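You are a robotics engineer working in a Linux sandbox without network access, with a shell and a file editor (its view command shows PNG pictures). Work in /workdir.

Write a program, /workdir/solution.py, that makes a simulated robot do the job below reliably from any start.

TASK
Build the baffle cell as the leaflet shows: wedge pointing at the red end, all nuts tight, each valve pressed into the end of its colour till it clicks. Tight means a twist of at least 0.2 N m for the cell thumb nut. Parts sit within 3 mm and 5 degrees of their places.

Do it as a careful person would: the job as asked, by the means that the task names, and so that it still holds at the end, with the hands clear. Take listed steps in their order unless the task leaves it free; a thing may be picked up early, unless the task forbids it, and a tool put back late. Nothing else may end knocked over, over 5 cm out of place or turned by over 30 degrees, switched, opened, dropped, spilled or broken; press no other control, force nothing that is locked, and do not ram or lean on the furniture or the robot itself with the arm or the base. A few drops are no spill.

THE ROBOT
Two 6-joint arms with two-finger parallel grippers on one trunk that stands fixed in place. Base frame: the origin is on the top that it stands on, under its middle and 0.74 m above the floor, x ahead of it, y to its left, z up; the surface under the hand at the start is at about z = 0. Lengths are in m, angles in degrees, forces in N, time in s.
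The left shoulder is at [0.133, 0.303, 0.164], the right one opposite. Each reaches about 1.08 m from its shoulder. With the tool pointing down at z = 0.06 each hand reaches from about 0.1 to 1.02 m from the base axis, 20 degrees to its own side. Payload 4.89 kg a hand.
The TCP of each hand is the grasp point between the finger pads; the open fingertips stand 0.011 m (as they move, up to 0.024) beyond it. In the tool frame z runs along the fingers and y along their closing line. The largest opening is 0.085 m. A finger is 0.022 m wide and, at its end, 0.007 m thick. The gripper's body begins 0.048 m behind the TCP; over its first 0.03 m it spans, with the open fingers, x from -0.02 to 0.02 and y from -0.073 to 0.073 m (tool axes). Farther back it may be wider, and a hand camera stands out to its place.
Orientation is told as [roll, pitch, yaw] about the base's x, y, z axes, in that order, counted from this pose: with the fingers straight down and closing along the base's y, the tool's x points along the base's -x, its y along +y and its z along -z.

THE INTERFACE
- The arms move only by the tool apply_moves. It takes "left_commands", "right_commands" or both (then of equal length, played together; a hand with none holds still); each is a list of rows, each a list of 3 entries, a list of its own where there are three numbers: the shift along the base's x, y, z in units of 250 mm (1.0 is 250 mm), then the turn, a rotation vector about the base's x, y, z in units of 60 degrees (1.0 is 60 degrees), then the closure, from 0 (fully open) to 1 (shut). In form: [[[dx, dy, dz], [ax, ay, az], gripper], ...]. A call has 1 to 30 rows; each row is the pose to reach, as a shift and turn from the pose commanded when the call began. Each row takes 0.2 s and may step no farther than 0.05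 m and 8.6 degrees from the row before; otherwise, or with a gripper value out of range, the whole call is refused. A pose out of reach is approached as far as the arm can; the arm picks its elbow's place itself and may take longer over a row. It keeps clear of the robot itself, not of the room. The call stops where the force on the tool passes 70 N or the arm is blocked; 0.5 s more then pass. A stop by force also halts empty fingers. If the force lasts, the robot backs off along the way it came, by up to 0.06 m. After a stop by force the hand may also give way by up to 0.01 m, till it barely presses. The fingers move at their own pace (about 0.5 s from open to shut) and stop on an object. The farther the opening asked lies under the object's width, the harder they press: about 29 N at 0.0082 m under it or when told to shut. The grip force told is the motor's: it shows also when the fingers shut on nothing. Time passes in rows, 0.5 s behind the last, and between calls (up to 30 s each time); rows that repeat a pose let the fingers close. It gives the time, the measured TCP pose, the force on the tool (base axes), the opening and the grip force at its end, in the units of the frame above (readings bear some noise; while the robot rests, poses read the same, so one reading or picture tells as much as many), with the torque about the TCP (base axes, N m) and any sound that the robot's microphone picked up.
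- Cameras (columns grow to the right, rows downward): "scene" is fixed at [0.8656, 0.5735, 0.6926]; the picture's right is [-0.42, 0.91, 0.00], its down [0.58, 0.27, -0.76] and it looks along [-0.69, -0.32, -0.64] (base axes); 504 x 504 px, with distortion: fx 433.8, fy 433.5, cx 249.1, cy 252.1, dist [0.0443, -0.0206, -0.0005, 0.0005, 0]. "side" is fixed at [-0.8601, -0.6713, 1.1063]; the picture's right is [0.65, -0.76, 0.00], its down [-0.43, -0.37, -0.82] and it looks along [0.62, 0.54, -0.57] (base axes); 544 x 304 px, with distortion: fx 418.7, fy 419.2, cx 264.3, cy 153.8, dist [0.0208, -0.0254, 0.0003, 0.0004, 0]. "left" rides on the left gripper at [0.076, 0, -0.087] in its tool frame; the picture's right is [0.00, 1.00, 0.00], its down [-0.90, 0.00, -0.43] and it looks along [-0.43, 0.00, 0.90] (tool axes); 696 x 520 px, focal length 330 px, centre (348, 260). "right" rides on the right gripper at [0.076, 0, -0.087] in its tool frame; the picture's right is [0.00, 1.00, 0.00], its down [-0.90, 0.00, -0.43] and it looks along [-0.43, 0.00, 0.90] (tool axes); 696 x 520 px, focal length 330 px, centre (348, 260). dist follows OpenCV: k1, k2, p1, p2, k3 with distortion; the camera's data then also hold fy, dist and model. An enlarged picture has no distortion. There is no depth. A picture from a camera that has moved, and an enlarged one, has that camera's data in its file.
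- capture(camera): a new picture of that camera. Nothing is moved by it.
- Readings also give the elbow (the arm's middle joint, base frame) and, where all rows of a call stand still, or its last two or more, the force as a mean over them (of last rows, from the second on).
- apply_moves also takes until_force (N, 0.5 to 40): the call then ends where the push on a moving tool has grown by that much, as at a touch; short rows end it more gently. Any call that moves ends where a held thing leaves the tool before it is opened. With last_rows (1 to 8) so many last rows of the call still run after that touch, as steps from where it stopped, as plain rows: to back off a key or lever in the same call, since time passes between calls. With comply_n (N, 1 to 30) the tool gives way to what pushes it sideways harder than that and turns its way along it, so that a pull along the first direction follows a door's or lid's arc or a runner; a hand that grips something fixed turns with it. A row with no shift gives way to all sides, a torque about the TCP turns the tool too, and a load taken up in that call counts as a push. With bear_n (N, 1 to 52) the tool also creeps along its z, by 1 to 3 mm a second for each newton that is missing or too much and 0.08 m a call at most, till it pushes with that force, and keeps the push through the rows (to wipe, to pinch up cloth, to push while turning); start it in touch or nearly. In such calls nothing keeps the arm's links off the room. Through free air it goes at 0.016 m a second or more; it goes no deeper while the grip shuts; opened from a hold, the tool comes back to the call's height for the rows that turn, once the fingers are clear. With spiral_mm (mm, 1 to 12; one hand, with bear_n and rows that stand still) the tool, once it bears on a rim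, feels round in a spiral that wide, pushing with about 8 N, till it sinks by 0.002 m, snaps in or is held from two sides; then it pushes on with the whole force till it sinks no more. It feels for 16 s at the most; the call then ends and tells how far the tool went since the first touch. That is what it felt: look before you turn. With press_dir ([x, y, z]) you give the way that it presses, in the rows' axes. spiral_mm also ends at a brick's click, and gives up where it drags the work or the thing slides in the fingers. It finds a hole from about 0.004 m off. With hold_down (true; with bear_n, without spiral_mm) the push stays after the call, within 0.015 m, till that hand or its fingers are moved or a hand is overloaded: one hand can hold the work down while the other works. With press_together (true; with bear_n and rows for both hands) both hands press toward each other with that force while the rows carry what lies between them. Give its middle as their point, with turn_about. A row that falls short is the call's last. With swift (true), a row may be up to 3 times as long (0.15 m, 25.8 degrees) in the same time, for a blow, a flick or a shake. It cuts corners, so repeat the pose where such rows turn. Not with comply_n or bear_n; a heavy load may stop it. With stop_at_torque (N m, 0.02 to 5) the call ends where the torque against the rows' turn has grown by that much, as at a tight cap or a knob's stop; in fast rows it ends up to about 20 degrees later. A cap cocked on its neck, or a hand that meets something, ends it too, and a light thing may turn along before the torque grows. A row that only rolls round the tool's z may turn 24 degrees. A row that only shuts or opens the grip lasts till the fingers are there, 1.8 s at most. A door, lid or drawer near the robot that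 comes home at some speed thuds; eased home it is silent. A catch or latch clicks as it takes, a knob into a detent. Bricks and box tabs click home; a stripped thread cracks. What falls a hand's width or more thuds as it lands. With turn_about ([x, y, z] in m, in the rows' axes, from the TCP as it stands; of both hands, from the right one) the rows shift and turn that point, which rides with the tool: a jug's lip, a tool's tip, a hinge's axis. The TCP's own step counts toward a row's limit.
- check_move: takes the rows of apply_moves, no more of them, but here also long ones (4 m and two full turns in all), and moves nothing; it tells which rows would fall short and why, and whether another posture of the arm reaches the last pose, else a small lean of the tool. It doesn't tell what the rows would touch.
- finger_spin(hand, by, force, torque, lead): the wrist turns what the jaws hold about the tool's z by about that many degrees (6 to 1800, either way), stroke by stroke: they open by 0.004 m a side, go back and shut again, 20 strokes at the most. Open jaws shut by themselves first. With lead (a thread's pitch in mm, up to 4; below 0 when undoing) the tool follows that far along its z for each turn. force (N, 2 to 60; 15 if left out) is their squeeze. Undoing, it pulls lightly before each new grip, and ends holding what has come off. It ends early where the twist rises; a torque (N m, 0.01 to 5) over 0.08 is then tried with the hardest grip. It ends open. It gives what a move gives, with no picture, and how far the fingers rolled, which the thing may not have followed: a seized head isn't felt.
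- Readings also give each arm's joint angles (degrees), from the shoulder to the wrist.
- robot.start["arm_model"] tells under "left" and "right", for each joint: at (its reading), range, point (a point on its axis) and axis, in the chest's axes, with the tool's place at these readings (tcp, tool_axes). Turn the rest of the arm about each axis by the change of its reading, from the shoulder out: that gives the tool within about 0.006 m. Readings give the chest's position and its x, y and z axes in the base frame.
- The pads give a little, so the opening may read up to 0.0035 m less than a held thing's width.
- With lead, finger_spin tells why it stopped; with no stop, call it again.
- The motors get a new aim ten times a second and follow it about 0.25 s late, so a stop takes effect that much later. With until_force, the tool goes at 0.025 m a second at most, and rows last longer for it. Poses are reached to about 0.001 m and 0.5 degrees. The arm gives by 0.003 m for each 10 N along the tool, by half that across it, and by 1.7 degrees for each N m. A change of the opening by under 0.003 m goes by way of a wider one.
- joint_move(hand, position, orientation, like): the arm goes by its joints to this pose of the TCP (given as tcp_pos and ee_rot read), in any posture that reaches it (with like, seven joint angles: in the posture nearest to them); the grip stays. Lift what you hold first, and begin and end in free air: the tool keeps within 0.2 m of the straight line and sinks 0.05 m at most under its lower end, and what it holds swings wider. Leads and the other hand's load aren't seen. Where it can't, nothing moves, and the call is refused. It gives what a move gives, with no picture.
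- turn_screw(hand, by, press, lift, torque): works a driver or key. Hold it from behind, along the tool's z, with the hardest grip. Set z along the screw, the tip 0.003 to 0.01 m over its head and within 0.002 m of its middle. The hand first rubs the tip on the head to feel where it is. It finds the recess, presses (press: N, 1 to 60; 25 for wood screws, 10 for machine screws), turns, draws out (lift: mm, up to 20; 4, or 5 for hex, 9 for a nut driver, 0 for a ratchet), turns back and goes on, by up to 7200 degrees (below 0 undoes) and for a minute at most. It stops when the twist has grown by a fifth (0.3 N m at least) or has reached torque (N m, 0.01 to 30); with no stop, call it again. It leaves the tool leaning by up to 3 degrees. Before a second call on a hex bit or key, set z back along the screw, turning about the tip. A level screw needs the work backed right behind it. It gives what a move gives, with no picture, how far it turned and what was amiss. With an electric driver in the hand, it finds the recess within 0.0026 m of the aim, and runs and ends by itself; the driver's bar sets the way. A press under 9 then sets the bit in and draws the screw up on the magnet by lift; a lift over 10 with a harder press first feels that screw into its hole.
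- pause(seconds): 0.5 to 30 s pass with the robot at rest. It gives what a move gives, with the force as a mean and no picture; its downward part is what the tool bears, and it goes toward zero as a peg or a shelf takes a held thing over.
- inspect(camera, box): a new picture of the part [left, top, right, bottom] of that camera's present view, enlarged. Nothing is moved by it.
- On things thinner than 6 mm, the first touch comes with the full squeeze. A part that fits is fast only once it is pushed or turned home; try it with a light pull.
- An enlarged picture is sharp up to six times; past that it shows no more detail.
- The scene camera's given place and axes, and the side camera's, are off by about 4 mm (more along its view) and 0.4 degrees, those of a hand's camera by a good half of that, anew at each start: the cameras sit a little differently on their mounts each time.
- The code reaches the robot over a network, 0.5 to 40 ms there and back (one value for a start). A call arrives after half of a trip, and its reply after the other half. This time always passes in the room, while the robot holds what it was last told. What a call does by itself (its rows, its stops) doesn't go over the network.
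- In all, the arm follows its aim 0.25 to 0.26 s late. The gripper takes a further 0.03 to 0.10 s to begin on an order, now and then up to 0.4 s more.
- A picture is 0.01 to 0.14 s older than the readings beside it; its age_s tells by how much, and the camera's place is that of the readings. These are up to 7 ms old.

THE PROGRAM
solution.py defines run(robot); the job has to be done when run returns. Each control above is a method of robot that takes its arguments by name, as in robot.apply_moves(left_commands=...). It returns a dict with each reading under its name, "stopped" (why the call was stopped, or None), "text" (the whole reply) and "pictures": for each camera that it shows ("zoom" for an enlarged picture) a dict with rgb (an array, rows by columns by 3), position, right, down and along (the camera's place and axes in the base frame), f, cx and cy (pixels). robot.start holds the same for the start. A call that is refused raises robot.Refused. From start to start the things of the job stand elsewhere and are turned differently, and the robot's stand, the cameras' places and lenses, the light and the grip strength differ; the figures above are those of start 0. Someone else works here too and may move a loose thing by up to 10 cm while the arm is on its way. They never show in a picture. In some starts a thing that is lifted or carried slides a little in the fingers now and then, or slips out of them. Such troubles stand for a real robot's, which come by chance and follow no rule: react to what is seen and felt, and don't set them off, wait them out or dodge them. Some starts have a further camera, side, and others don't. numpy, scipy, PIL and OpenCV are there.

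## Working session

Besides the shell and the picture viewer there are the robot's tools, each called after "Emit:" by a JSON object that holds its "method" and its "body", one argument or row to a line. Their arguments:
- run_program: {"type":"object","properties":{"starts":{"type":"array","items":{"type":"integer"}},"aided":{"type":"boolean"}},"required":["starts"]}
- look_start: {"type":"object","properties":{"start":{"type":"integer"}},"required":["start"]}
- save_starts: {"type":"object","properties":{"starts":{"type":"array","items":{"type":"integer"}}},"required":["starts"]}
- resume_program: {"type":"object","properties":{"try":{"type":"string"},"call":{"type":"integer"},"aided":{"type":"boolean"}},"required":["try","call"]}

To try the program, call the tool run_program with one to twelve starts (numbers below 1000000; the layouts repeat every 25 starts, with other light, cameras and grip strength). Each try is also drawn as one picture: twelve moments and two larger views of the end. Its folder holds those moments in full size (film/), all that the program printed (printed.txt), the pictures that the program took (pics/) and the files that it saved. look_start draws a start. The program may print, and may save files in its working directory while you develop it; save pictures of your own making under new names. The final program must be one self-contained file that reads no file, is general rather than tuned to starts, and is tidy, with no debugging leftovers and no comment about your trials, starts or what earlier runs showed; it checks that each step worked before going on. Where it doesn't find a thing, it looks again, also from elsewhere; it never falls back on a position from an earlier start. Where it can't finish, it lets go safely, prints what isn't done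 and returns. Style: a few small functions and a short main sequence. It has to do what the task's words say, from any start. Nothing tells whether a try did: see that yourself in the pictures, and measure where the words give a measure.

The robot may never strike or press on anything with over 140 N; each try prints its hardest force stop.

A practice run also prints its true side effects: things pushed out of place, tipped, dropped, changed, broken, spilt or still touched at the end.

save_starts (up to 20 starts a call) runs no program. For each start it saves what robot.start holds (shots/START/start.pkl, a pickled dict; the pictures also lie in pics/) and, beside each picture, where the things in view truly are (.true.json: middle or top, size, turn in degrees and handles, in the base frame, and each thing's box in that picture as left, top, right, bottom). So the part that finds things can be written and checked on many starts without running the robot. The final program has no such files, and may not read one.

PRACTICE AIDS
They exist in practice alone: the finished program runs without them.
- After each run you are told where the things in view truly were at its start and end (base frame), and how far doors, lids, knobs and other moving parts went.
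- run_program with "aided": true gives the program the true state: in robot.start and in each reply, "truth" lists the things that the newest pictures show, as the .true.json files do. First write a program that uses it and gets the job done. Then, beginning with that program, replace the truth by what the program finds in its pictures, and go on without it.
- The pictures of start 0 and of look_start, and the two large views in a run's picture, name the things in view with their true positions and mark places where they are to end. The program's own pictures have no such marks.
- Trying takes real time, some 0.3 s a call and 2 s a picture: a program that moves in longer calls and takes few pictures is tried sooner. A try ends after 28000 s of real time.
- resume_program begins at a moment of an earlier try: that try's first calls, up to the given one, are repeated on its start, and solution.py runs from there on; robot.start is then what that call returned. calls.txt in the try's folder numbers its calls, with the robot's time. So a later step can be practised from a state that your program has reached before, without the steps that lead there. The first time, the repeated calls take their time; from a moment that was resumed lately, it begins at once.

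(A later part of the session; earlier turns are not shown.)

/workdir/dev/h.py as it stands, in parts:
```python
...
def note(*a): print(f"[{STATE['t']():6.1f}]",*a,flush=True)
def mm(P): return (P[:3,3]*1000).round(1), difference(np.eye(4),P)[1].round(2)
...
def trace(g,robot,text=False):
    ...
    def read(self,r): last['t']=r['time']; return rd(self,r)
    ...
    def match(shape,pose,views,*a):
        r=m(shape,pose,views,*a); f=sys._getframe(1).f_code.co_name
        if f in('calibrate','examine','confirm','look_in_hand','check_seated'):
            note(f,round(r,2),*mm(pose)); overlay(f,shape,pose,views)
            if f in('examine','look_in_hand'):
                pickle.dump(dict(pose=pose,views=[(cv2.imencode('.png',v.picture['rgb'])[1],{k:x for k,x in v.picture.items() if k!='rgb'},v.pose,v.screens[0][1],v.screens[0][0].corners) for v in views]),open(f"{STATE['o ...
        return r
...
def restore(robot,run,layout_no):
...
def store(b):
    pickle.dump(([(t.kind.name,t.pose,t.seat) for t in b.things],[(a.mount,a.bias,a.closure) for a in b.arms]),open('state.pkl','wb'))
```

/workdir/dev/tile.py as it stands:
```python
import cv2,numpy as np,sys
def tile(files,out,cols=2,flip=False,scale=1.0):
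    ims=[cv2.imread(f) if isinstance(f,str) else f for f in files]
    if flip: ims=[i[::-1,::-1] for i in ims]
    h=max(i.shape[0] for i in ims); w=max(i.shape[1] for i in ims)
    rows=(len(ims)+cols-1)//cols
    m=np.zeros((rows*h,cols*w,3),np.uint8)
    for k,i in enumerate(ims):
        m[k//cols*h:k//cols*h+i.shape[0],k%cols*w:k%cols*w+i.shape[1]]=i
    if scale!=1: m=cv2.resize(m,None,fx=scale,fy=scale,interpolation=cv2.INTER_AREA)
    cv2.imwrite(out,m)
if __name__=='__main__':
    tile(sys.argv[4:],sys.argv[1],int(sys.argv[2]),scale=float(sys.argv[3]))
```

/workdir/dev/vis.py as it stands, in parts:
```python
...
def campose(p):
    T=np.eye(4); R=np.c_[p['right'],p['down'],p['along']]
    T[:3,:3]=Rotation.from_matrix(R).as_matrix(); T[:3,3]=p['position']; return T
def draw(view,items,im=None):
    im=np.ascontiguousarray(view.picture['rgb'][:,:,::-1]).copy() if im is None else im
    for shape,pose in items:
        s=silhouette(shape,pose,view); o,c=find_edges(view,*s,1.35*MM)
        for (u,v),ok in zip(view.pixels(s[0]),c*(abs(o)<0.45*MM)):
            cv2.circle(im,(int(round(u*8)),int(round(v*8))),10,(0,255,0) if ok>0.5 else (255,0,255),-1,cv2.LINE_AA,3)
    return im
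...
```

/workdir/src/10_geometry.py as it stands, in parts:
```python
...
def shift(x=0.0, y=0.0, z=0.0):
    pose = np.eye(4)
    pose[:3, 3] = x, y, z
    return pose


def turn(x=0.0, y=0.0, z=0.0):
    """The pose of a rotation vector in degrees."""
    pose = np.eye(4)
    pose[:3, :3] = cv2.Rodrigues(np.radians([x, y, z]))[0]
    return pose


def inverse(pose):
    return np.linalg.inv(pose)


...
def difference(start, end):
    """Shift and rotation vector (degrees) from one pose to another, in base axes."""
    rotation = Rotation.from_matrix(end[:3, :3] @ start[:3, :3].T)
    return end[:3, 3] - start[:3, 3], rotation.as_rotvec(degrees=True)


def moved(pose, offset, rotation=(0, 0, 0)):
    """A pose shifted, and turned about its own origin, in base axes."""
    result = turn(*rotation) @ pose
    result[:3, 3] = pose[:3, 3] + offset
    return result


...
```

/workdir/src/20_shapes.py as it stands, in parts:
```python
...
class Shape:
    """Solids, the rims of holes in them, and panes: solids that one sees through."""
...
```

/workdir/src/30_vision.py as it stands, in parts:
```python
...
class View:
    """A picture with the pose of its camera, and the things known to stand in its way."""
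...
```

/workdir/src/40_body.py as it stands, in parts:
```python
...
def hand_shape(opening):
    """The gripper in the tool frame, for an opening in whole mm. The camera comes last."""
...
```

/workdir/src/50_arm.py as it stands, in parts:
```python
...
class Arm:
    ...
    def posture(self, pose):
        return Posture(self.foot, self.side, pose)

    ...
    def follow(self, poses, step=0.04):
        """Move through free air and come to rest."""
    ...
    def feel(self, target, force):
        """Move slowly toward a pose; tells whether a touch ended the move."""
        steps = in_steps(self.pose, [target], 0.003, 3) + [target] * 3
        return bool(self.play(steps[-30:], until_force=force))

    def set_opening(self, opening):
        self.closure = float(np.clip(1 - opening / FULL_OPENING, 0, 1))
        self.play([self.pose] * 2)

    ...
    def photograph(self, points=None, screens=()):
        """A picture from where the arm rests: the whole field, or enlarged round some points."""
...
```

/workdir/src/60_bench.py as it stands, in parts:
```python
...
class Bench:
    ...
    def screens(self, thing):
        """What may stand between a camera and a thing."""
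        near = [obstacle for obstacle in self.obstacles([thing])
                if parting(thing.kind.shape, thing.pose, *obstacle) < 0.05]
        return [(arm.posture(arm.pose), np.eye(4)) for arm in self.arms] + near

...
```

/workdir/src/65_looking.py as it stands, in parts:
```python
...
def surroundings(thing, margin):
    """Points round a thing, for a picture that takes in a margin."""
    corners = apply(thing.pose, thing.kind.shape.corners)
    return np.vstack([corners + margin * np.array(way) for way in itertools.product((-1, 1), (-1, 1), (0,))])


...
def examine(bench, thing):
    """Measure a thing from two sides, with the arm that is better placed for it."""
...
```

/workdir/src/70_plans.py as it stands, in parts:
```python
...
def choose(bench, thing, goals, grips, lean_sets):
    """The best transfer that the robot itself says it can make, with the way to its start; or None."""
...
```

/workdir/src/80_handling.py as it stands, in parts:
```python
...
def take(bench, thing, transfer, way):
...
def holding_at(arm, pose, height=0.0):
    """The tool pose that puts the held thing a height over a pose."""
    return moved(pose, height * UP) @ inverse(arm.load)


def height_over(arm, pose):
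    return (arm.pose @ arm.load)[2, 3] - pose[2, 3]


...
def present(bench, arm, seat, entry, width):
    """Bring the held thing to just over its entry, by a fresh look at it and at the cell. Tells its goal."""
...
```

Emit:
{"method": "resume_program", "body": {
  "try": "012_start9",
  "call": 271
}}

```text
start 9: the program ran to its end; ended at 516 s after 38 calls; force stops 0; side effects: none; picture: runs/013_start9/film.png
truly, at the start (base frame, m): baffle cell base middle [0.216, 0.049, 0.026], turned -8.0 degrees; yellow wedge baffle middle [0.107, -0.206, 0.005], turned 68.0 degrees; green diamond baffle middle [0.267, -0.124, 0.005], turned -105.0 degrees; orange bar baffle middle [0.234, -0.18, 0.005], turned 139.0 degrees; black spacer strip middle [0.255, 0.411, 0.005], turned -90.0 degrees; black spacer strip middle [0.182, 0.253, 0.005], turned 94.0 degrees; clear cell window middle [0.333, 0.321, 0.015], turned -86.0 degrees; cell thumb nut middle [0.178, -0.055, 0.008], turned 165.0 degrees; cell thumb nut middle [0.335, -0.171, 0.008], turned -101.0 degrees; cell thumb nut middle [0.318, -0.292, 0.008], turned 4.0 degrees; cell thumb nut middle [0.469, -0.159, 0.008], turned 180.0 degrees; red cell valve middle [0.416, -0.011, 0.029], turned 167.0 degrees; blue cell valve middle [0.352, 0.15, 0.029], turned 67.0 degrees; leaflet middle [0.612, 0.094, 0.133], turned -90.0 degrees; fitting stand middle [0.425, 0.17, 0.01], turned -90.0 degrees; baffle logbook middle [0.595, 0.48, 0.007], turned -86.0 degrees
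truly, at the end (base frame, m): baffle cell base middle [0.216, 0.049, 0.026], turned -8.0 degrees; yellow wedge baffle middle [0.163, 0.057, 0.018], turned -9.0 degrees; green diamond baffle middle [0.216, 0.049, 0.018], turned -8.0 degrees; orange bar baffle middle [0.267, 0.042, 0.018], turned 171.0 degrees; black spacer strip middle [0.222, 0.081, 0.018], turned -8.0 degrees; black spacer strip middle [0.212, 0.016, 0.018], turned 171.0 degrees; clear cell window middle [0.217, 0.049, 0.038], turned -8.0 degrees; cell thumb nut middle [0.178, -0.055, 0.008], turned 165.0 degrees; cell thumb nut middle [0.335, -0.171, 0.008], turned -101.0 degrees; cell thumb nut middle [0.318, -0.292, 0.008], turned 4.0 degrees; cell thumb nut middle [0.469, -0.159, 0.008], turned 180.0 degrees; red cell valve middle [0.416, -0.011, 0.029], turned 167.0 degrees; blue cell valve middle [0.352, 0.15, 0.029], turned 67.0 degrees; leaflet middle [0.612, 0.094, 0.133], turned -90.0 degrees; fitting stand middle [0.425, 0.17, 0.01], turned -90.0 degrees
['stopped', 'text', 'time', 'left_tcp_pos', 'left_ee_rot', 'left_ft_force', 'left_ft_torque', 'left_grip_width', 'left_grasp_force', 'left_joint angles', 'left_elbow', 'right_tcp_pos', 'right_ee_rot', 'right_ft_force', 'right_ft_torque', 'right_grip_width', 'right_grasp_force', 'right_joint angles', 'right_elbow', 'chest position', 'chest axes', '1.56 times; it has an f, cx and cy of its own', 'pictures', 'arm_model']
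cell base [215.   48.6  -0. ] [-0.    0.   -8.11]
leaflet [518.  96.   0.] [0. 0. 0.]
spacer strip [219.6  81.3  13. ] [  0.     0.   171.89]
spacer strip [210.3  16.   13. ] [  0.     0.   171.89]
wedge baffle [163.5  56.   13. ] [-0.    0.   -8.11]
diamond baffle [215.   48.6  13. ] [  0.     0.   171.89]
bar baffle [266.5  41.3  13. ] [  0.     0.   171.89]
thumb nut [ 335. -171.    0.] [0. 0. 0.]
thumb nut [ 470. -159.    0.] [0. 0. 0.]
thumb nut [ 317. -294.    0.] [0. 0. 0.]
thumb nut [176. -57.   0.] [0. 0. 0.]
red valve [416.3  -6.8  -0. ] [ -0.   -0.  167.1]
blue valve [355.4 147.8  -0. ] [ -0.     0.   154.86]
window [215.   48.6  23. ] [  0.     0.   171.89]
fitting stand [425. 171.   0.] [ 0.  0. 90.]
[ 465.7] 35 0 [ 0.725 -0.    -0.689]
[ 468.8] 35 45 [ 0.513  0.513 -0.689]
[ 472.1] 35 90 [ 0.     0.725 -0.689]
[ 475.2] 35 135 [-0.513  0.513 -0.689]
[ 478.6] 35 180 [-0.725  0.    -0.689]
[ 489.6] 35 270 [-0.    -0.725 -0.689]
[ 492.6] 35 315 [ 0.513 -0.513 -0.689]
[ 496.3] 0 0 [ 0.199 -0.    -0.98 ]
[ 500.8] 0 90 [ 0.     0.199 -0.98 ]
[ 505.3] 0 180 [-0.199  0.    -0.98 ]
[ 515.5] 0 270 [-0.    -0.199 -0.98 ]
```

```bash
cd /workdir; cp runs/013_start9/valve.pkl dev/valve.pkl; cat > dev/t7.py <<'E'
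from vis import *
pics,mount,pose=pickle.load(open('/workdir/dev/valve.pkl','rb'))
V=[View(p,campose(p)@mount) for p in pics]
tile([draw(v,[(RED_VALVE.shape,pose)]) for v in V[:9]],'/tmp/a.jpg',3,scale=0.8)
E
cd dev; python3 t7.py
```

```text
(no output)
```

View /tmp/a.jpg

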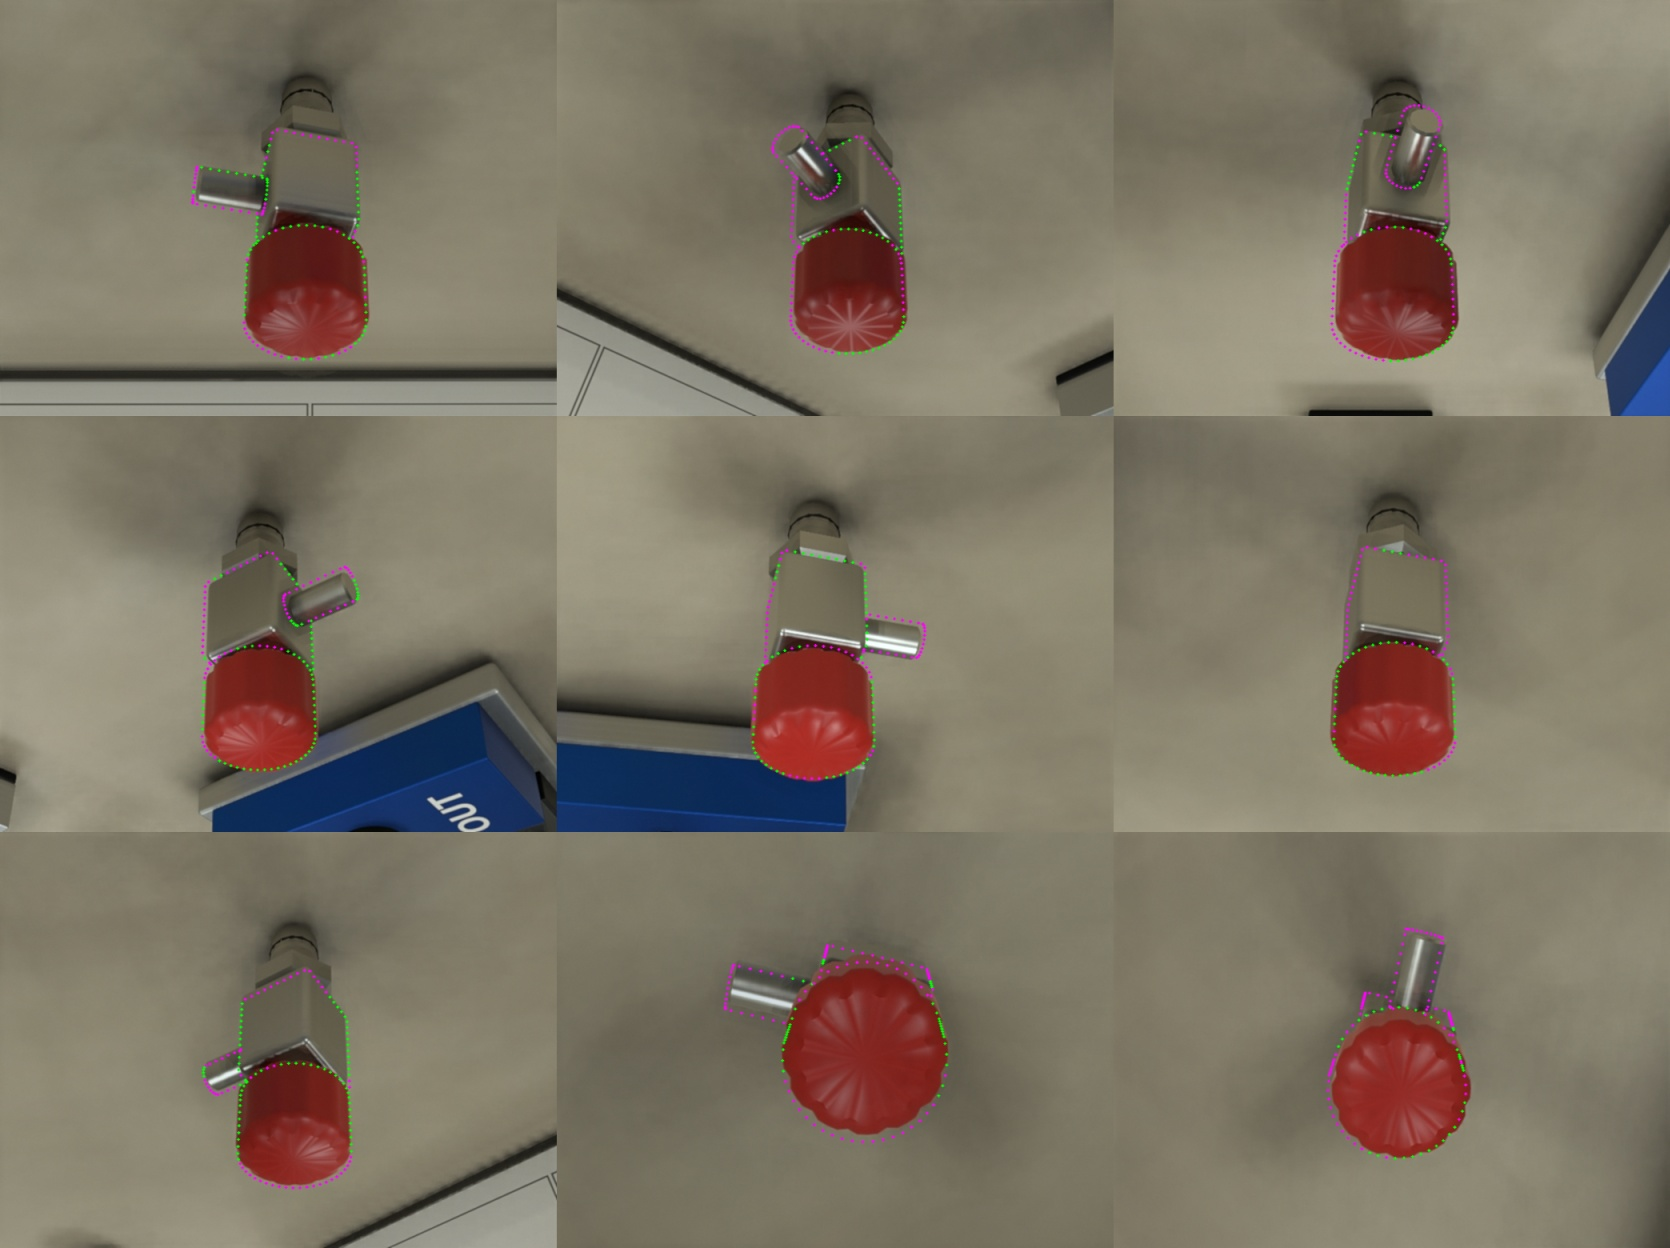

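```bash
cd /workdir; cat > solution.py <<'E'
import sys
sys.path.insert(0,'/workdir/dev')
import h,vis
from vis import *
from h import note,mm
def run(robot):
    b=h.restore(robot,'012_start9',9)
    h.trace(vars(vis),robot,text=False)
    t=[t for t in b.things if t.kind is NUT][0]
    examine(b,t)
    x,y=STUDS[2]
    seats=[b.cell.pose@shift(x*MM,y*MM,35.5*MM)@turn(z=a) for a in range(0,360,30)]
    t0=time.process_time()
    tr,way=choose(b,t,seats,t.kind.grips[::2],[(0,)]); arm=tr.arm
    seat=inverse(b.cell.pose)@tr.goal
    note(arm.name,tr.merit,time.process_time()-t0)
    take(b,t,tr,way); note('width',arm.width,'load',*mm(arm.load))
    goal=present(b,arm,seat,15.5*MM,tr.width)
    arm.feel(holding_at(arm,goal,0.010),3); note('height',height_over(arm,goal))
    arm.photograph(surroundings(t,0.03))
    for i in range(5):
        r=arm.read(robot.finger_spin(hand=arm.name,by=[360,1800,1800,1800,360][i],lead=1.25,force=15,torque=0.3))
        note([l for l in r['text'].split('\n') if not l.startswith(('left','chest'))]); note('height',height_over(arm,goal),difference(goal,arm.pose@arm.load),'roll',arm.posture(arm.pose).roll)
        t.pose=arm.pose@arm.load
        arm.photograph(surroundings(t,0.03))
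        if 'twist' in r['text'] and height_over(arm,goal)<0.002: break
    h.store(b)
import time
E
```

```text
(no output)
```

Emit:
{"method": "resume_program", "body": {
  "try": "012_start9",
  "call": 271
}}

```text
start 9: the program ran to its end; ended at 680 s after 37 calls; force stops 0; side effects: none; picture: runs/014_start9/film.png
truly, at the start (base frame, m): baffle cell base middle [0.216, 0.049, 0.026], turned -8.0 degrees; yellow wedge baffle middle [0.107, -0.206, 0.005], turned 68.0 degrees; green diamond baffle middle [0.267, -0.124, 0.005], turned -105.0 degrees; orange bar baffle middle [0.234, -0.18, 0.005], turned 139.0 degrees; black spacer strip middle [0.255, 0.411, 0.005], turned -90.0 degrees; black spacer strip middle [0.182, 0.253, 0.005], turned 94.0 degrees; clear cell window middle [0.333, 0.321, 0.015], turned -86.0 degrees; cell thumb nut middle [0.178, -0.055, 0.008], turned 165.0 degrees; cell thumb nut middle [0.335, -0.171, 0.008], turned -101.0 degrees; cell thumb nut middle [0.318, -0.292, 0.008], turned 4.0 degrees; cell thumb nut middle [0.469, -0.159, 0.008], turned 180.0 degrees; red cell valve middle [0.416, -0.011, 0.029], turned 167.0 degrees; blue cell valve middle [0.352, 0.15, 0.029], turned 67.0 degrees; leaflet middle [0.612, 0.094, 0.133], turned -90.0 degrees; fitting stand middle [0.425, 0.17, 0.01], turned -90.0 degrees; baffle logbook middle [0.595, 0.48, 0.007], turned -86.0 degrees
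truly, at the end (base frame, m): baffle cell base middle [0.215, 0.047, 0.026], turned -9.0 degrees; yellow wedge baffle middle [0.162, 0.056, 0.018], turned -10.0 degrees; green diamond baffle middle [0.215, 0.047, 0.018], turned -9.0 degrees; orange bar baffle middle [0.266, 0.039, 0.018], turned 170.0 degrees; black spacer strip middle [0.222, 0.079, 0.018], turned -9.0 degrees; black spacer strip middle [0.21, 0.014, 0.018], turned 170.0 degrees; clear cell window middle [0.216, 0.047, 0.038], turned -9.0 degrees; cell thumb nut middle [0.178, -0.055, 0.008], turned 165.0 degrees; cell thumb nut middle [0.287, 0.002, 0.042], turned 98.0 degrees; cell thumb nut middle [0.318, -0.292, 0.008], turned 4.0 degrees; cell thumb nut middle [0.469, -0.159, 0.008], turned 180.0 degrees; red cell valve middle [0.416, -0.011, 0.029], turned 167.0 degrees; blue cell valve middle [0.352, 0.15, 0.029], turned 67.0 degrees; fitting stand middle [0.425, 0.17, 0.01], turned -90.0 degrees; leaflet middle [0.612, 0.094, 0.133], turned -90.0 degrees
 0.01339047409717696 (array([-0.001, -0.002,  0.013]), array([-0.282, -0.299, -0.186])) roll -5.811873863644735
[ 582.3] ['time: 582.3', 'right_tcp_pos: [0.2878, 0.0033, 0.0727]', 'right_ee_rot: [0.2, -0.6, -108.5]', 'right_ft_force: [-0.7, -1.0, 0.6]', 'right_mean force: [-0.17, -0.1, -0.02]', 'right_ft_torque: [0.02, 0.0, 0.01]', 'right_grip_width: 0.0403', 'right_grasp_force: 0.0', 'right_joint angles: [45.7, 10.4, 0.0, 122.5, 132.4, 90.4, 154.2]', 'right_elbow: [0.1082, -0.3579, 0.581]', 'fingers rolled: 1060.0', 'strokes: 7']
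[ 582.3] height 0.009586207226338538 (array([-0.   , -0.002,  0.01 ]), array([   0.061,   -0.458, -160.382])) roll 154.33320507228893
[ 656.1] ['time: 656.1', 'right_tcp_pos: [0.2875, 0.0035, 0.0687]', 'right_ee_rot: [-1.2, 0.4, 51.5]', 'right_ft_force: [0.1, -0.9, 0.0]', 'right_mean force: [0.11, 0.02, -0.15]', 'right_ft_torque: [-0.05, 0.0, -0.01]', 'right_grip_width: 0.0403', 'right_grasp_force: 0.1', 'right_joint angles: [46.2, 10.9, 0.0, 122.7, 133.3, 91.2, -5.3]', 'right_elbow: [0.1109, -0.358, 0.5814]', 'fingers rolled: 904.0', 'strokes: 8', 'stopped: the twist at the wrist rose to the torque asked for']
[ 656.1] height 0.005581097324046845 (array([-0.001, -0.003,  0.006]), array([-1.328, -0.492, -0.383])) roll -5.224500234812989
[ 667.4] ['time: 667.4', 'right_tcp_pos: [0.2875, 0.0031, 0.0688]', 'right_ee_rot: [-1.0, 0.5, 49.4]', 'right_ft_force: [0.0, 0.8, 0.0]', 'right_mean force: [0.1, 0.0, 0.19]', 'right_ft_torque: [0.0, 0.0, 0.0]', 'right_grip_width: 0.0396', 'right_grasp_force: 0.0', 'right_joint angles: [46.0, 10.8, 0.0, 122.7, 133.1, 91.0, -3.3]', 'right_elbow: [0.1112, -0.3591, 0.5805]', 'fingers rolled: 0.0', 'strokes: 2', 'stopped: the twist at the wrist rose to the torque asked for']
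[ 667.4] height 0.005391917884823801 (array([-0.001, -0.003,  0.005]), array([-1.287, -0.25 , -2.482])) roll -3.2380957243512922
[ 680.0] ['time: 680.0', 'right_tcp_pos: [0.287, 0.0027, 0.0687]', 'right_ee_rot: [-0.4, 0.6, 79.0]', 'right_ft_force: [0.0, -0.4, -0.5]', 'right_mean force: [0.03, -0.15, 0.07]', 'right_ft_torque: [0.0, 0.01, -0.01]', 'right_grip_width: 0.04', 'right_grasp_force: 0.1', 'right_joint angles: [45.9, 10.7, 0.0, 122.9, 133.3, 90.7, -33.1]', 'right_elbow: [0.1116, -0.3581, 0.5816]', 'fingers rolled: 30.0', 'strokes: 2', 'stopped: the twist at the wrist rose to the torque asked for']
[ 680.0] height 0.005204802672320541 (array([-0.001, -0.004,  0.005]), array([-1.031,  0.017, 27.117])) roll -33.02660794094888
```

```bash
cd /workdir; cat runs/014_start9/printed.txt | cut -c1-700 | head -16; ls runs/014_start9/pics; python3 dev/tile.py /tmp/a.jpg 3 0.7 $(ls runs/014_start9/pics/*zoom*.png | tail -6)
```

```text
[ 467.6] examine 0.92 [ 333.5 -170.7   -0. ] [ 0.    0.   -2.54]
[ 469.8] right 11.794548902598494 0.8996458729999999
[ 474.1] confirm 1.0 [ 333.4 -170.5   -0. ] [-0.    0.   -2.58]
[ 482.4] aim [-0.29 -0.14  0.23] [ 0.09 -0.18 -0.02] 8.3
[ 484.8] play {'until_force': 6} None off [0.7 1.2 0. ] F [-0.5, 0.4, -0.4] w 0.0394 []
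[ 488.1] width 0.0269 load [ 1.3 -0.7 27.9] [  46.5  -173.69   -0.08]
[ 490.9] look_in_hand 0.77 [ 0.8  0.  28. ] [  46.44 -173.57   -0.15]
[ 490.9] look_in_hand 0.77 [ 0.8  0.  28. ] [  46.44 -173.57   -0.15]
[ 490.9] confirm 0.6 [214.6  49.   -0. ] [-0.    0.   -8.07]
[ 493.0] aim [ 0.23 -0.13  1.21] [-0.05  0.16 -0.08] 2.1
[ 494.4] play {'until_force': 3} stopped in row 4 (right hand): the force off [0.9 1.4 4.4] F [0.2, 0.1, 0.9] w 0.0265 []
[ 494.4] height 0.014416275845768912
[ 521.6] ['time: 521.6', 'right_tcp_pos: [0.288, 0.0043, 0.0768]', 'right_ee_rot: [-0.4, -0.3, 51.7]', 'right_ft_force: [0.0, 0.0, 0.1]', 'right_mean force: [-0.31, -0.16, 0.06]', 'right_ft_torque: [-0.01, 0.01, -0.03]', 'right_grip_width: 0.0403', 'right_grasp_force: 0.1', 'right_joint angles: [45.8, 9.8, 0.0, 122.6, 132.7, 90.3, -5.9]', 'right_elbow: [0.1044, -0.3634, 0.5832]', 'fingers rolled: 360.0', 'strokes: 4']
[ 521.6] height 0.01339047409717696 (array([-0.001, -0.002,  0.013]), array([-0.282, -0.299, -0.186])) roll -5.811873863644735
[ 582.3] ['time: 582.3', 'right_tcp_pos: [0.2878, 0.0033, 0.0727]', 'right_ee_rot: [0.2, -0.6, -108.5]', 'right_ft_force: [-0.7, -1.0, 0.6]', 'right_mean force: [-0.17, -0.1, -0.02]', 'right_ft_torque: [0.02, 0.0, 0.01]', 'right_grip_width: 0.0403', 'right_grasp_force: 0.0', 'right_joint angles: [45.7, 10.4, 0.0, 122.5, 132.4, 90.4, 154.2]', 'right_elbow: [0.1082, -0.3579, 0.581]', 'fingers rolled: 1060.0', 'strokes: 7']
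[ 582.3] height 0.009586207226338538 (array([-0.   , -0.002,  0.01 ]), array([   0.061,   -0.458, -160.382])) roll 154.33320507228893
312_zoom.json
312_zoom.png
313_left.json
313_left.png
314_right.json
314_right.png
317_zoom.json
317_zoom.png
320_zoom.json
320_zoom.png
324_zoom.json
324_zoom.png
336_zoom.json
336_zoom.png
337_zoom.json
337_zoom.png
340_zoom.json
340_zoom.png
343_zoom.json
343_zoom.png
346_zoom.json
346_zoom.png
349_zoom.json
349_zoom.png
351_zoom.json
351_zoom.png
353_zoom.json
353_zoom.png
```

View /tmp/a.jpg

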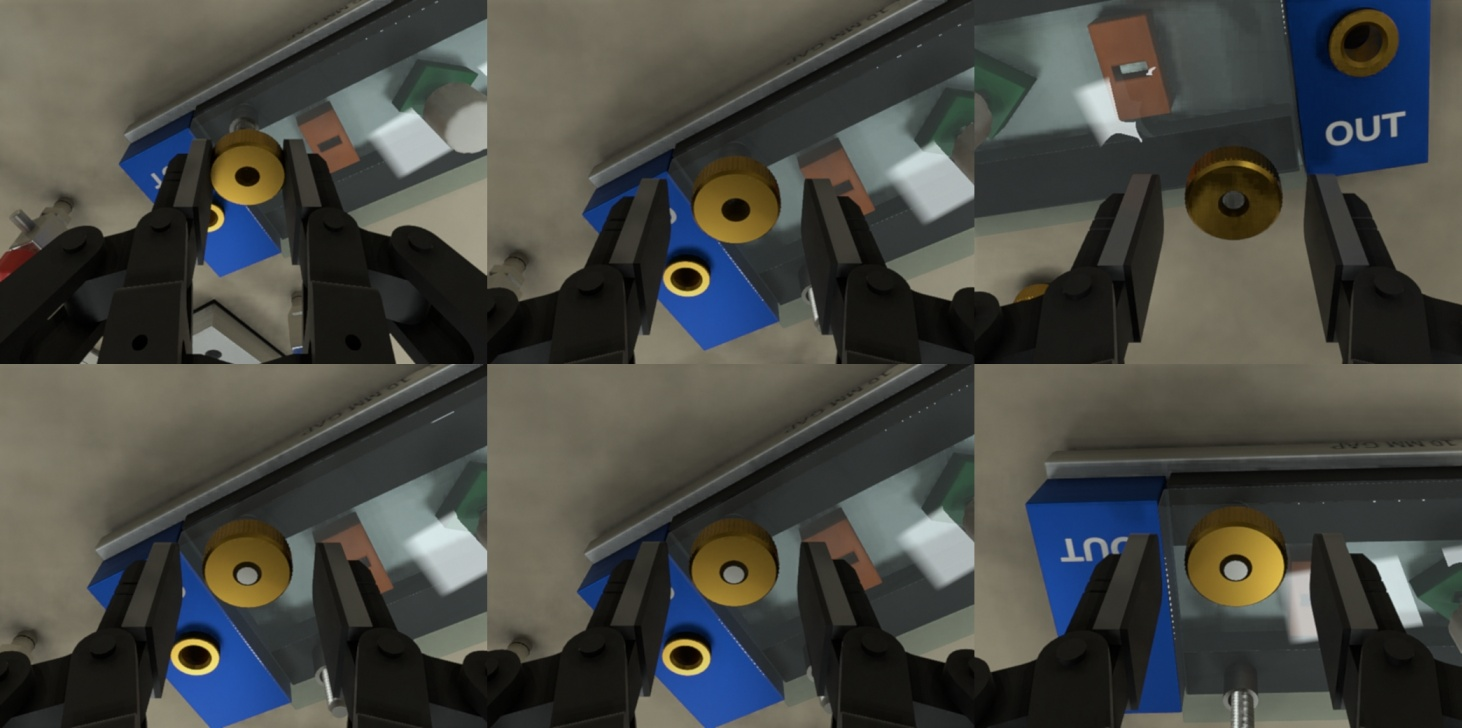

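```bash
cd /workdir; cat > dev/t8.py <<'E'
from vis import *
run='/workdir/runs/014_start9'
things,arms=pickle.load(open(run+'/state.pkl','rb')); mount=arms[1][0]
cell=things[0][1]
ims=[]
for n,z in [(340,50),(343,47),(346,41),(349,35),(351,35),(353,35)]:
    p=json.load(open(f'{run}/pics/{n}_zoom.json')); p['rgb']=cv2.imread(f'{run}/pics/{n}_zoom.png')[:,:,::-1]
    if n==340: print(p.keys())
    v=View(p,campose(p)@mount)
    tool=campose(p)@inverse(CAMERA)
    v.screens=[(Shape(hand_shape(27 if n==340 else 40).solids[:-2]),tool)]
    g=cell@shift(0.078,-0.033,z*MM)
    P=fit(NUT.shape,g,[v],(3,3,5,0,0,0),0.004)
    print(n,P[:3,3]*1000,match(NUT.shape,P,[v]),'tool',tool[:3,3]*1000,'stud',g[:3,3]*1000)
    ims.append(draw(v,[(NUT.shape,P)]))
tile(ims,'/tmp/a.jpg',3,scale=0.7)
E
cd dev; python3 t8.py
```

```text
dict_keys(['position', 'right', 'down', 'along', 'f', 'cx', 'cy', 'age_s', 'rgb'])
340 [288.427   7.369  49.297] 0.8888888888888888 tool [288.389   7.313  77.993] stud [287.177   5.416  50.   ]
343 [287.914   5.348  40.949] 1.0 tool [286.973   4.315  77.192] stud [287.177   5.416  47.   ]
346 [286.732   2.594  36.179] 0.9155224718567397 tool [286.79    3.166  73.069] stud [287.177   5.416  41.   ]
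349 [286.848   3.453  33.707] 0.9444444444444444 tool [286.362   3.55   68.78 ] stud [287.177   5.416  35.   ]
351 [286.617   2.886  33.557] 0.9444444444444444 tool [286.265   2.96   68.794] stud [287.177   5.416  35.   ]
353 [285.892   2.932  33.147] 0.9814814814814815 tool [285.889   2.834  68.669] stud [287.177   5.416  35.   ]
```

```bash
cd /workdir; cat > solution.py <<'E'
import sys
sys.path.insert(0,'/workdir/dev')
import h,vis
from vis import *
from h import note,mm
def run(robot):
    b=h.restore(robot,'012_start9',9)
    arm=b.arms[1]
    arm.follow([moved(arm.pose,[0.05,-0.02,0.05])])
    cmd=np.zeros(3); p0=arm.pose[:3,3].copy(); R0=arm.pose.copy()
    def go(d,n=1,rest=0,**o):
        nonlocal cmd
        d=np.array(d)*MM
        rows=[[(d*(i+1)/n/0.25).tolist(),[0,0,0],arm.closure] for i in range(n)]+[[(d/0.25).tolist(),[0,0,0],arm.closure]]*rest
        t0=arm.reply['time']
        arm.read(robot.apply_moves(right_commands=rows,**o)); cmd=cmd+d
        print(d/MM,n,rest,o,'err',((arm.pose[:3,3]-p0-cmd)/MM).round(1),difference(R0,arm.pose)[1].round(1),round(arm.reply['time']-t0,1))
    for k in range(3): go([0,0,0])
    for k in range(3): go([0,0,-10],2)
    for k in range(3): go([0,0,0])
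    go([0,0,0],1,10)
    for k in range(3): go([0,0,10],2)
    for k in range(2): go([0,0,0])
    for k in range(4): go([0,0,-5],2,3,until_force=5)
    for d in ([0.5,0,0],[-0.5,0,0],[0,0.5,0],[0,-0.5,0]):
        for k in range(4): go(d,1,1)
    for k in range(2): go([0,0,20],2,4)
    for k in range(4): go([0,0,-10],2,4)
    for k in range(2): go([0,0,20],2,4)
    for k in range(8): go([0,0,-5],4,0)
E
```

```text
(no output)
```

Emit:
{"method": "resume_program", "body": {
  "try": "012_start9",
  "call": 271
}}

```text
start 9: the program ran to its end; ended at 522 s after 54 calls; force stops 0; side effects: none; picture: runs/015_start9/film.png
truly, at the start (base frame, m): baffle cell base middle [0.216, 0.049, 0.026], turned -8.0 degrees; yellow wedge baffle middle [0.107, -0.206, 0.005], turned 68.0 degrees; green diamond baffle middle [0.267, -0.124, 0.005], turned -105.0 degrees; orange bar baffle middle [0.234, -0.18, 0.005], turned 139.0 degrees; black spacer strip middle [0.255, 0.411, 0.005], turned -90.0 degrees; black spacer strip middle [0.182, 0.253, 0.005], turned 94.0 degrees; clear cell window middle [0.333, 0.321, 0.015], turned -86.0 degrees; cell thumb nut middle [0.178, -0.055, 0.008], turned 165.0 degrees; cell thumb nut middle [0.335, -0.171, 0.008], turned -101.0 degrees; cell thumb nut middle [0.318, -0.292, 0.008], turned 4.0 degrees; cell thumb nut middle [0.469, -0.159, 0.008], turned 180.0 degrees; red cell valve middle [0.416, -0.011, 0.029], turned 167.0 degrees; blue cell valve middle [0.352, 0.15, 0.029], turned 67.0 degrees; leaflet middle [0.612, 0.094, 0.133], turned -90.0 degrees; fitting stand middle [0.425, 0.17, 0.01], turned -90.0 degrees; baffle logbook middle [0.595, 0.48, 0.007], turned -86.0 degrees
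truly, at the end (base frame, m): baffle cell base middle [0.216, 0.049, 0.026], turned -8.0 degrees; yellow wedge baffle middle [0.163, 0.057, 0.018], turned -9.0 degrees; green diamond baffle middle [0.216, 0.049, 0.018], turned -8.0 degrees; orange bar baffle middle [0.267, 0.042, 0.018], turned 171.0 degrees; black spacer strip middle [0.222, 0.081, 0.018], turned -8.0 degrees; black spacer strip middle [0.212, 0.016, 0.018], turned 171.0 degrees; clear cell window middle [0.217, 0.049, 0.038], turned -8.0 degrees; cell thumb nut middle [0.178, -0.055, 0.008], turned 165.0 degrees; cell thumb nut middle [0.335, -0.171, 0.008], turned -101.0 degrees; cell thumb nut middle [0.318, -0.292, 0.008], turned 4.0 degrees; cell thumb nut middle [0.469, -0.159, 0.008], turned 180.0 degrees; red cell valve middle [0.416, -0.011, 0.029], turned 167.0 degrees; blue cell valve middle [0.352, 0.15, 0.029], turned 67.0 degrees; fitting stand middle [0.425, 0.17, 0.01], turned -90.0 degrees; leaflet middle [0.612, 0.094, 0.133], turned -90.0 degrees
0.] 1 0 {} err [0.1 0.3 0.5] [0. 0. 0.] 0.7
[0. 0. 0.] 1 0 {} err [0.1 0.3 0.5] [0. 0. 0.] 0.8
[0. 0. 0.] 1 10 {} err [0.1 0.3 0.5] [0. 0. 0.] 2.7
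[ 0.  0. 10.] 2 0 {} err [1.4 1.1 0.6] [0. 0. 0.] 1.0
[ 0.  0. 10.] 2 0 {} err [1.  0.7 0.3] [0. 0. 0.] 0.9
[ 0.  0. 10.] 2 0 {} err [0.4 0.6 1. ] [0. 0. 0.] 1.0
[0. 0. 0.] 1 0 {} err [0.4 0.7 0.9] [0. 0. 0.] 0.7
[0. 0. 0.] 1 0 {} err [0.4 0.7 0.9] [0. 0. 0.] 0.8
[ 0.  0. -5.] 2 3 {'until_force': 5} err [0.7 0.6 1.4] [0. 0. 0.] 1.5
[ 0.  0. -5.] 2 3 {'until_force': 5} err [-0.2  1.6  0.8] [0. 0. 0.] 1.6
[ 0.  0. -5.] 2 3 {'until_force': 5} err [0.3 0.4 1.3] [0. 0. 0.] 1.5
[ 0.  0. -5.] 2 3 {'until_force': 5} err [ 0.7 -0.2  1.2] [0. 0. 0.] 1.6
[0.5 0.  0. ] 1 1 {} err [ 0.2 -0.2  1.2] [0. 0. 0.] 0.9
[0.5 0.  0. ] 1 1 {} err [0.7 0.  1.1] [0. 0. 0.] 1.0
[0.5 0.  0. ] 1 1 {} err [ 0.9 -0.4  0.3] [0. 0. 0.] 0.9
[0.5 0.  0. ] 1 1 {} err [ 0.5 -0.4  0.4] [0. 0. 0.] 1.0
[-0.5  0.   0. ] 1 1 {} err [ 0.9 -0.4  0.4] [0. 0. 0.] 0.9
[-0.5  0.   0. ] 1 1 {} err [ 0.7 -0.5  1.9] [0. 0. 0.] 1.0
[-0.5  0.   0. ] 1 1 {} err [0.8 0.5 1.4] [0. 0. 0.] 0.9
[-0.5  0.   0. ] 1 1 {} err [ 0.8 -0.1  0.8] [0. 0. 0.] 1.0
[0.  0.5 0. ] 1 1 {} err [ 0.8 -0.6  0.8] [0. 0. 0.] 0.9
[0.  0.5 0. ] 1 1 {} err [ 0.5 -0.2  0.8] [0. 0. 0.] 0.9
[0.  0.5 0. ] 1 1 {} err [0.5 0.3 0.6] [0. 0. 0.] 1.0
[0.  0.5 0. ] 1 1 {} err [ 0.5 -0.2  0.7] [0. 0. 0.] 1.0
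[ 0.  -0.5  0. ] 1 1 {} err [0.5 0.3 0.7] [0. 0. 0.] 0.9
[ 0.  -0.5  0. ] 1 1 {} err [ 1.3 -0.2  0.7] [0. 0. 0.] 0.9
[ 0.  -0.5  0. ] 1 1 {} err [1.3 0.4 0.7] [0. 0. 0.] 1.0
[ 0.  -0.5  0. ] 1 1 {} err [1.3 0.9 0.7] [0. 0. 0.] 1.0
[ 0.  0. 20.] 2 4 {} err [0.  0.2 2.2] [0. 0. 0.] 1.7
[ 0.  0. 20.] 2 4 {} err [-0.2  0.3  0.2] [0. 0. 0.] 1.8
[  0.   0. -10.] 2 4 {} err [0.8 0.6 0.8] [0. 0. 0.] 1.7
[  0.   0. -10.] 2 4 {} err [0.3 0.4 1. ] [0. 0. 0.] 1.7
[  0.   0. -10.] 2 4 {} err [1.2 0.  1.4] [0. 0. 0.] 1.8
[  0.   0. -10.] 2 4 {} err [0.9 0.9 1.3] [0. 0. 0.] 1.7
[ 0.  0. 20.] 2 4 {} err [0.2 0.7 0.6] [0. 0. 0.] 1.8
[ 0.  0. 20.] 2 4 {} err [0.9 0.9 0.8] [0. 0. 0.] 1.7
[ 0.  0. -5.] 4 0 {} err [0.1 1.  0.5] [0. 0. 0.] 1.4
[ 0.  0. -5.] 4 0 {} err [1.3 0.2 0.5] [0. 0. 0.] 1.3
[ 0.  0. -5.] 4 0 {} err [0.2 0.9 0.6] [0. 0. 0.] 1.4
[ 0.  0. -5.] 4 0 {} err [-0.3  0.9  0.5] [0. 0. 0.] 1.3
[ 0.  0. -5.] 4 0 {} err [-0.1  0.5  0.4] [0. 0. 0.] 1.4
[ 0.  0. -5.] 4 0 {} err [0.2 0.4 0.9] [0. 0. 0.] 1.3
[ 0.  0. -5.] 4 0 {} err [0.4 0.5 1.3] [0. 0. 0.] 1.4
[ 0.  0. -5.] 4 0 {} err [0.2 0.6 1.7] [0. 0. 0.] 1.3
```

```bash
cd /workdir; cat runs/015_start9/printed.txt | head -30
```

```text
[0. 0. 0.] 1 0 {} err [0. 0. 0.] [0. 0. 0.] 0.8
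[0. 0. 0.] 1 0 {} err [0. 0. 0.] [0. 0. 0.] 0.7
[0. 0. 0.] 1 0 {} err [0. 0. 0.] [0. 0. 0.] 0.8
[  0.   0. -10.] 2 0 {} err [0.  0.1 1.2] [0. 0. 0.] 0.9
[  0.   0. -10.] 2 0 {} err [0.2 0.1 0.1] [0. 0. 0.] 1.0
[  0.   0. -10.] 2 0 {} err [0.  0.2 0.5] [0. 0. 0.] 0.9
[0. 0. 0.] 1 0 {} err [0.1 0.3 0.5] [0. 0. 0.] 0.8
[0. 0. 0.] 1 0 {} err [0.1 0.3 0.5] [0. 0. 0.] 0.7
[0. 0. 0.] 1 0 {} err [0.1 0.3 0.5] [0. 0. 0.] 0.8
[0. 0. 0.] 1 10 {} err [0.1 0.3 0.5] [0. 0. 0.] 2.7
[ 0.  0. 10.] 2 0 {} err [1.4 1.1 0.6] [0. 0. 0.] 1.0
[ 0.  0. 10.] 2 0 {} err [1.  0.7 0.3] [0. 0. 0.] 0.9
[ 0.  0. 10.] 2 0 {} err [0.4 0.6 1. ] [0. 0. 0.] 1.0
[0. 0. 0.] 1 0 {} err [0.4 0.7 0.9] [0. 0. 0.] 0.7
[0. 0. 0.] 1 0 {} err [0.4 0.7 0.9] [0. 0. 0.] 0.8
[ 0.  0. -5.] 2 3 {'until_force': 5} err [0.7 0.6 1.4] [0. 0. 0.] 1.5
[ 0.  0. -5.] 2 3 {'until_force': 5} err [-0.2  1.6  0.8] [0. 0. 0.] 1.6
[ 0.  0. -5.] 2 3 {'until_force': 5} err [0.3 0.4 1.3] [0. 0. 0.] 1.5
[ 0.  0. -5.] 2 3 {'until_force': 5} err [ 0.7 -0.2  1.2] [0. 0. 0.] 1.6
[0.5 0.  0. ] 1 1 {} err [ 0.2 -0.2  1.2] [0. 0. 0.] 0.9
[0.5 0.  0. ] 1 1 {} err [0.7 0.  1.1] [0. 0. 0.] 1.0
[0.5 0.  0. ] 1 1 {} err [ 0.9 -0.4  0.3] [0. 0. 0.] 0.9
[0.5 0.  0. ] 1 1 {} err [ 0.5 -0.4  0.4] [0. 0. 0.] 1.0
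[-0.5  0.   0. ] 1 1 {} err [ 0.9 -0.4  0.4] [0. 0. 0.] 0.9
[-0.5  0.   0. ] 1 1 {} err [ 0.7 -0.5  1.9] [0. 0. 0.] 1.0
[-0.5  0.   0. ] 1 1 {} err [0.8 0.5 1.4] [0. 0. 0.] 0.9
[-0.5  0.   0. ] 1 1 {} err [ 0.8 -0.1  0.8] [0. 0. 0.] 1.0
[0.  0.5 0. ] 1 1 {} err [ 0.8 -0.6  0.8] [0. 0. 0.] 0.9
[0.  0.5 0. ] 1 1 {} err [ 0.5 -0.2  0.8] [0. 0. 0.] 0.9
[0.  0.5 0. ] 1 1 {} err [0.5 0.3 0.6] [0. 0. 0.] 1.0
```

```bash
cd /workdir; cat > solution.py <<'E'
import sys
sys.path.insert(0,'/workdir/dev')
import h,vis
from vis import *
from h import note,mm
def run(robot):
    b=h.restore(robot,'012_start9',9)
    arm=b.arms[1]
    arm.set_opening(0.085)
    arm.follow([moved(arm.pose,[0.0,0,0.03])])
    cmd=np.zeros(3); p0=np.array(arm.reply['right_tcp_pos']); c0=None; out=[]
    def go(d,n=1,rest=0,**o):
        nonlocal cmd,c0
        d=np.array(d)*MM
        rows=[[(d*(i+1)/n/0.25).tolist(),[0,0,0],arm.closure] for i in range(n)]+[[(d/0.25).tolist(),[0,0,0],arm.closure]]*rest
        r=arm.read(robot.apply_moves(right_commands=rows,**o)); cmd=cmd+d
        v=arm.photograph(surroundings(b.cell,0.008),b.screens(b.cell))
        P=fit(CELL.shape,b.cell.pose,[v],(5,5,0,0,0,3),0.003)
        cam=np.array(v.picture['position'])
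        if c0 is None: c0=cam-cmd
        row=np.r_[(np.array(r['right_tcp_pos'])-p0-cmd),cam-c0-cmd,(P[:3,3]-b.cell.pose[:3,3])[:2]]/MM; out.append(row)
        print(d/MM,'tcp',row[:3].round(1),'cam',row[3:6].round(1),'cell',row[6:].round(2),mm(P)[1][2])
    for k in range(5):
        go([0,0,-3],2,3); go([0.5,0,0],1,3); go([0,0,3],2,3); go([-0.5,0,0],1,3)
    out=np.array(out); print(out.std(0)); print(np.corrcoef(out.T).round(2))
E
```

```text
(no output)
```

Emit:
{"method": "resume_program", "body": {
  "try": "012_start9",
  "call": 271
}}

```text
start 9: the program ran to its end; ended at 495 s after 44 calls; force stops 0; side effects: none; picture: runs/016_start9/film.png
truly, at the start (base frame, m): baffle cell base middle [0.216, 0.049, 0.026], turned -8.0 degrees; yellow wedge baffle middle [0.107, -0.206, 0.005], turned 68.0 degrees; green diamond baffle middle [0.267, -0.124, 0.005], turned -105.0 degrees; orange bar baffle middle [0.234, -0.18, 0.005], turned 139.0 degrees; black spacer strip middle [0.255, 0.411, 0.005], turned -90.0 degrees; black spacer strip middle [0.182, 0.253, 0.005], turned 94.0 degrees; clear cell window middle [0.333, 0.321, 0.015], turned -86.0 degrees; cell thumb nut middle [0.178, -0.055, 0.008], turned 165.0 degrees; cell thumb nut middle [0.335, -0.171, 0.008], turned -101.0 degrees; cell thumb nut middle [0.318, -0.292, 0.008], turned 4.0 degrees; cell thumb nut middle [0.469, -0.159, 0.008], turned 180.0 degrees; red cell valve middle [0.416, -0.011, 0.029], turned 167.0 degrees; blue cell valve middle [0.352, 0.15, 0.029], turned 67.0 degrees; leaflet middle [0.612, 0.094, 0.133], turned -90.0 degrees; fitting stand middle [0.425, 0.17, 0.01], turned -90.0 degrees; baffle logbook middle [0.595, 0.48, 0.007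], turned -86.0 degrees
truly, at the end (base frame, m): baffle cell base middle [0.216, 0.049, 0.026], turned -8.0 degrees; yellow wedge baffle middle [0.163, 0.057, 0.018], turned -9.0 degrees; green diamond baffle middle [0.216, 0.049, 0.018], turned -8.0 degrees; orange bar baffle middle [0.267, 0.042, 0.018], turned 171.0 degrees; black spacer strip middle [0.222, 0.081, 0.018], turned -8.0 degrees; black spacer strip middle [0.212, 0.016, 0.018], turned 171.0 degrees; clear cell window middle [0.217, 0.049, 0.038], turned -8.0 degrees; cell thumb nut middle [0.178, -0.055, 0.008], turned 165.0 degrees; cell thumb nut middle [0.335, -0.171, 0.008], turned -101.0 degrees; cell thumb nut middle [0.318, -0.292, 0.008], turned 4.0 degrees; cell thumb nut middle [0.469, -0.159, 0.008], turned 180.0 degrees; red cell valve middle [0.416, -0.011, 0.029], turned 167.0 degrees; blue cell valve middle [0.352, 0.15, 0.029], turned 67.0 degrees; fitting stand middle [0.425, 0.17, 0.01], turned -90.0 degrees; leaflet middle [0.612, 0.094, 0.133], turned -90.0 degrees
[ 0.  0. -3.] tcp [-0.8 -0.5  0.7] cam [ 0.  0. -0.] cell [-0.01  0.18] -8.14
[0.5 0.  0. ] tcp [-0.2 -0.1  0.7] cam [ 0.6  0.5 -0.1] cell [0.14 0.28] -8.15
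[0. 0. 3.] tcp [-1.1 -0.3  1.3] cam [-0.3  0.1  0.3] cell [-0.04  0.12] -8.18
[-0.5  0.   0. ] tcp [-0.6 -0.3  1.3] cam [0.2 0.1 0.3] cell [-0.04  0.18] -8.18
[ 0.  0. -3.] tcp [-1.1 -0.8  0.7] cam [-0.2 -0.1 -0.3] cell [0.21 0.28] -8.12
[0.5 0.  0. ] tcp [-1.7 -0.8  0.7] cam [-0.7 -0.1 -0.3] cell [0.23 0.27] -8.13
[0. 0. 3.] tcp [-1.8 -0.6  0.5] cam [-0.8 -0.2 -0.1] cell [0.1  0.18] -8.14
[-0.5  0.   0. ] tcp [-1.3 -0.6  0.5] cam [-0.3 -0.2 -0.1] cell [0.06 0.16] -8.15
[ 0.  0. -3.] tcp [-1.2  0.1  1.3] cam [-0.6  0.4 -0. ] cell [0.18 0.25] -8.12
[0.5 0.  0. ] tcp [-1.   0.2  1.2] cam [-0.2  0.6  0.1] cell [0.02 0.08] -8.14
[0. 0. 3.] tcp [-1.   0.3  0.6] cam [-0.2  0.8 -0.2] cell [0.07 0.2 ] -8.13
[-0.5  0.   0. ] tcp [-1.5 -0.2  0.6] cam [-0.7  0.4 -0.6] cell [0.06 0.24] -8.12
[ 0.  0. -3.] tcp [-1.5  0.   1. ] cam [-0.6  0.3  0.3] cell [0.06 0.11] -8.12
[0.5 0.  0. ] tcp [-1.9  0.   1. ] cam [-1.1  0.3  0.3] cell [0.07 0.12] -8.12
[0. 0. 3.] tcp [-2.  -0.1  0.6] cam [-1.2  0.4 -0.4] cell [-0.03  0.23] -8.14
[-0.5  0.   0. ] tcp [-1.7  0.   1.5] cam [-0.8  0.1  0.4] cell [-0.13 -0.15] -8.13
[ 0.  0. -3.] tcp [-1.2  0.   1.5] cam [-0.6  0.4  0.6] cell [0.1  0.22] -8.13
[0.5 0.  0. ] tcp [-1.7  0.   1.5] cam [-1.1  0.4  0.6] cell [0.06 0.19] -8.13
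[0. 0. 3.] tcp [-1.6 -0.9  0.8] cam [-0.7 -0.3 -0.2] cell [0.09 0.26] -8.13
[-0.5  0.   0. ] tcp [-1.1 -0.9  0.8] cam [-0.2 -0.3 -0.2] cell [0.07 0.27] -8.13
[0.448 0.37  0.347 0.443 0.308 0.323 0.085 0.097]
[[ 1.    0.06  0.03  0.97  0.18  0.03  0.05  0.22]
 [ 0.06  1.    0.46 -0.11  0.92  0.43 -0.3  -0.4 ]
 [ 0.03  0.46  1.   -0.13  0.26  0.84 -0.34 -0.46]
 [ 0.97 -0.11 -0.13  1.    0.01 -0.09  0.07  0.2 ]
 [ 0.18  0.92  0.26  0.01  1.    0.18 -0.09 -0.1 ]
 [ 0.03  0.43  0.84 -0.09  0.18  1.   -0.35 -0.51]
 [ 0.05 -0.3  -0.34  0.07 -0.09 -0.35  1.    0.72]
 [ 0.22 -0.4  -0.46  0.2  -0.1  -0.51  0.72  1.  ]]
```

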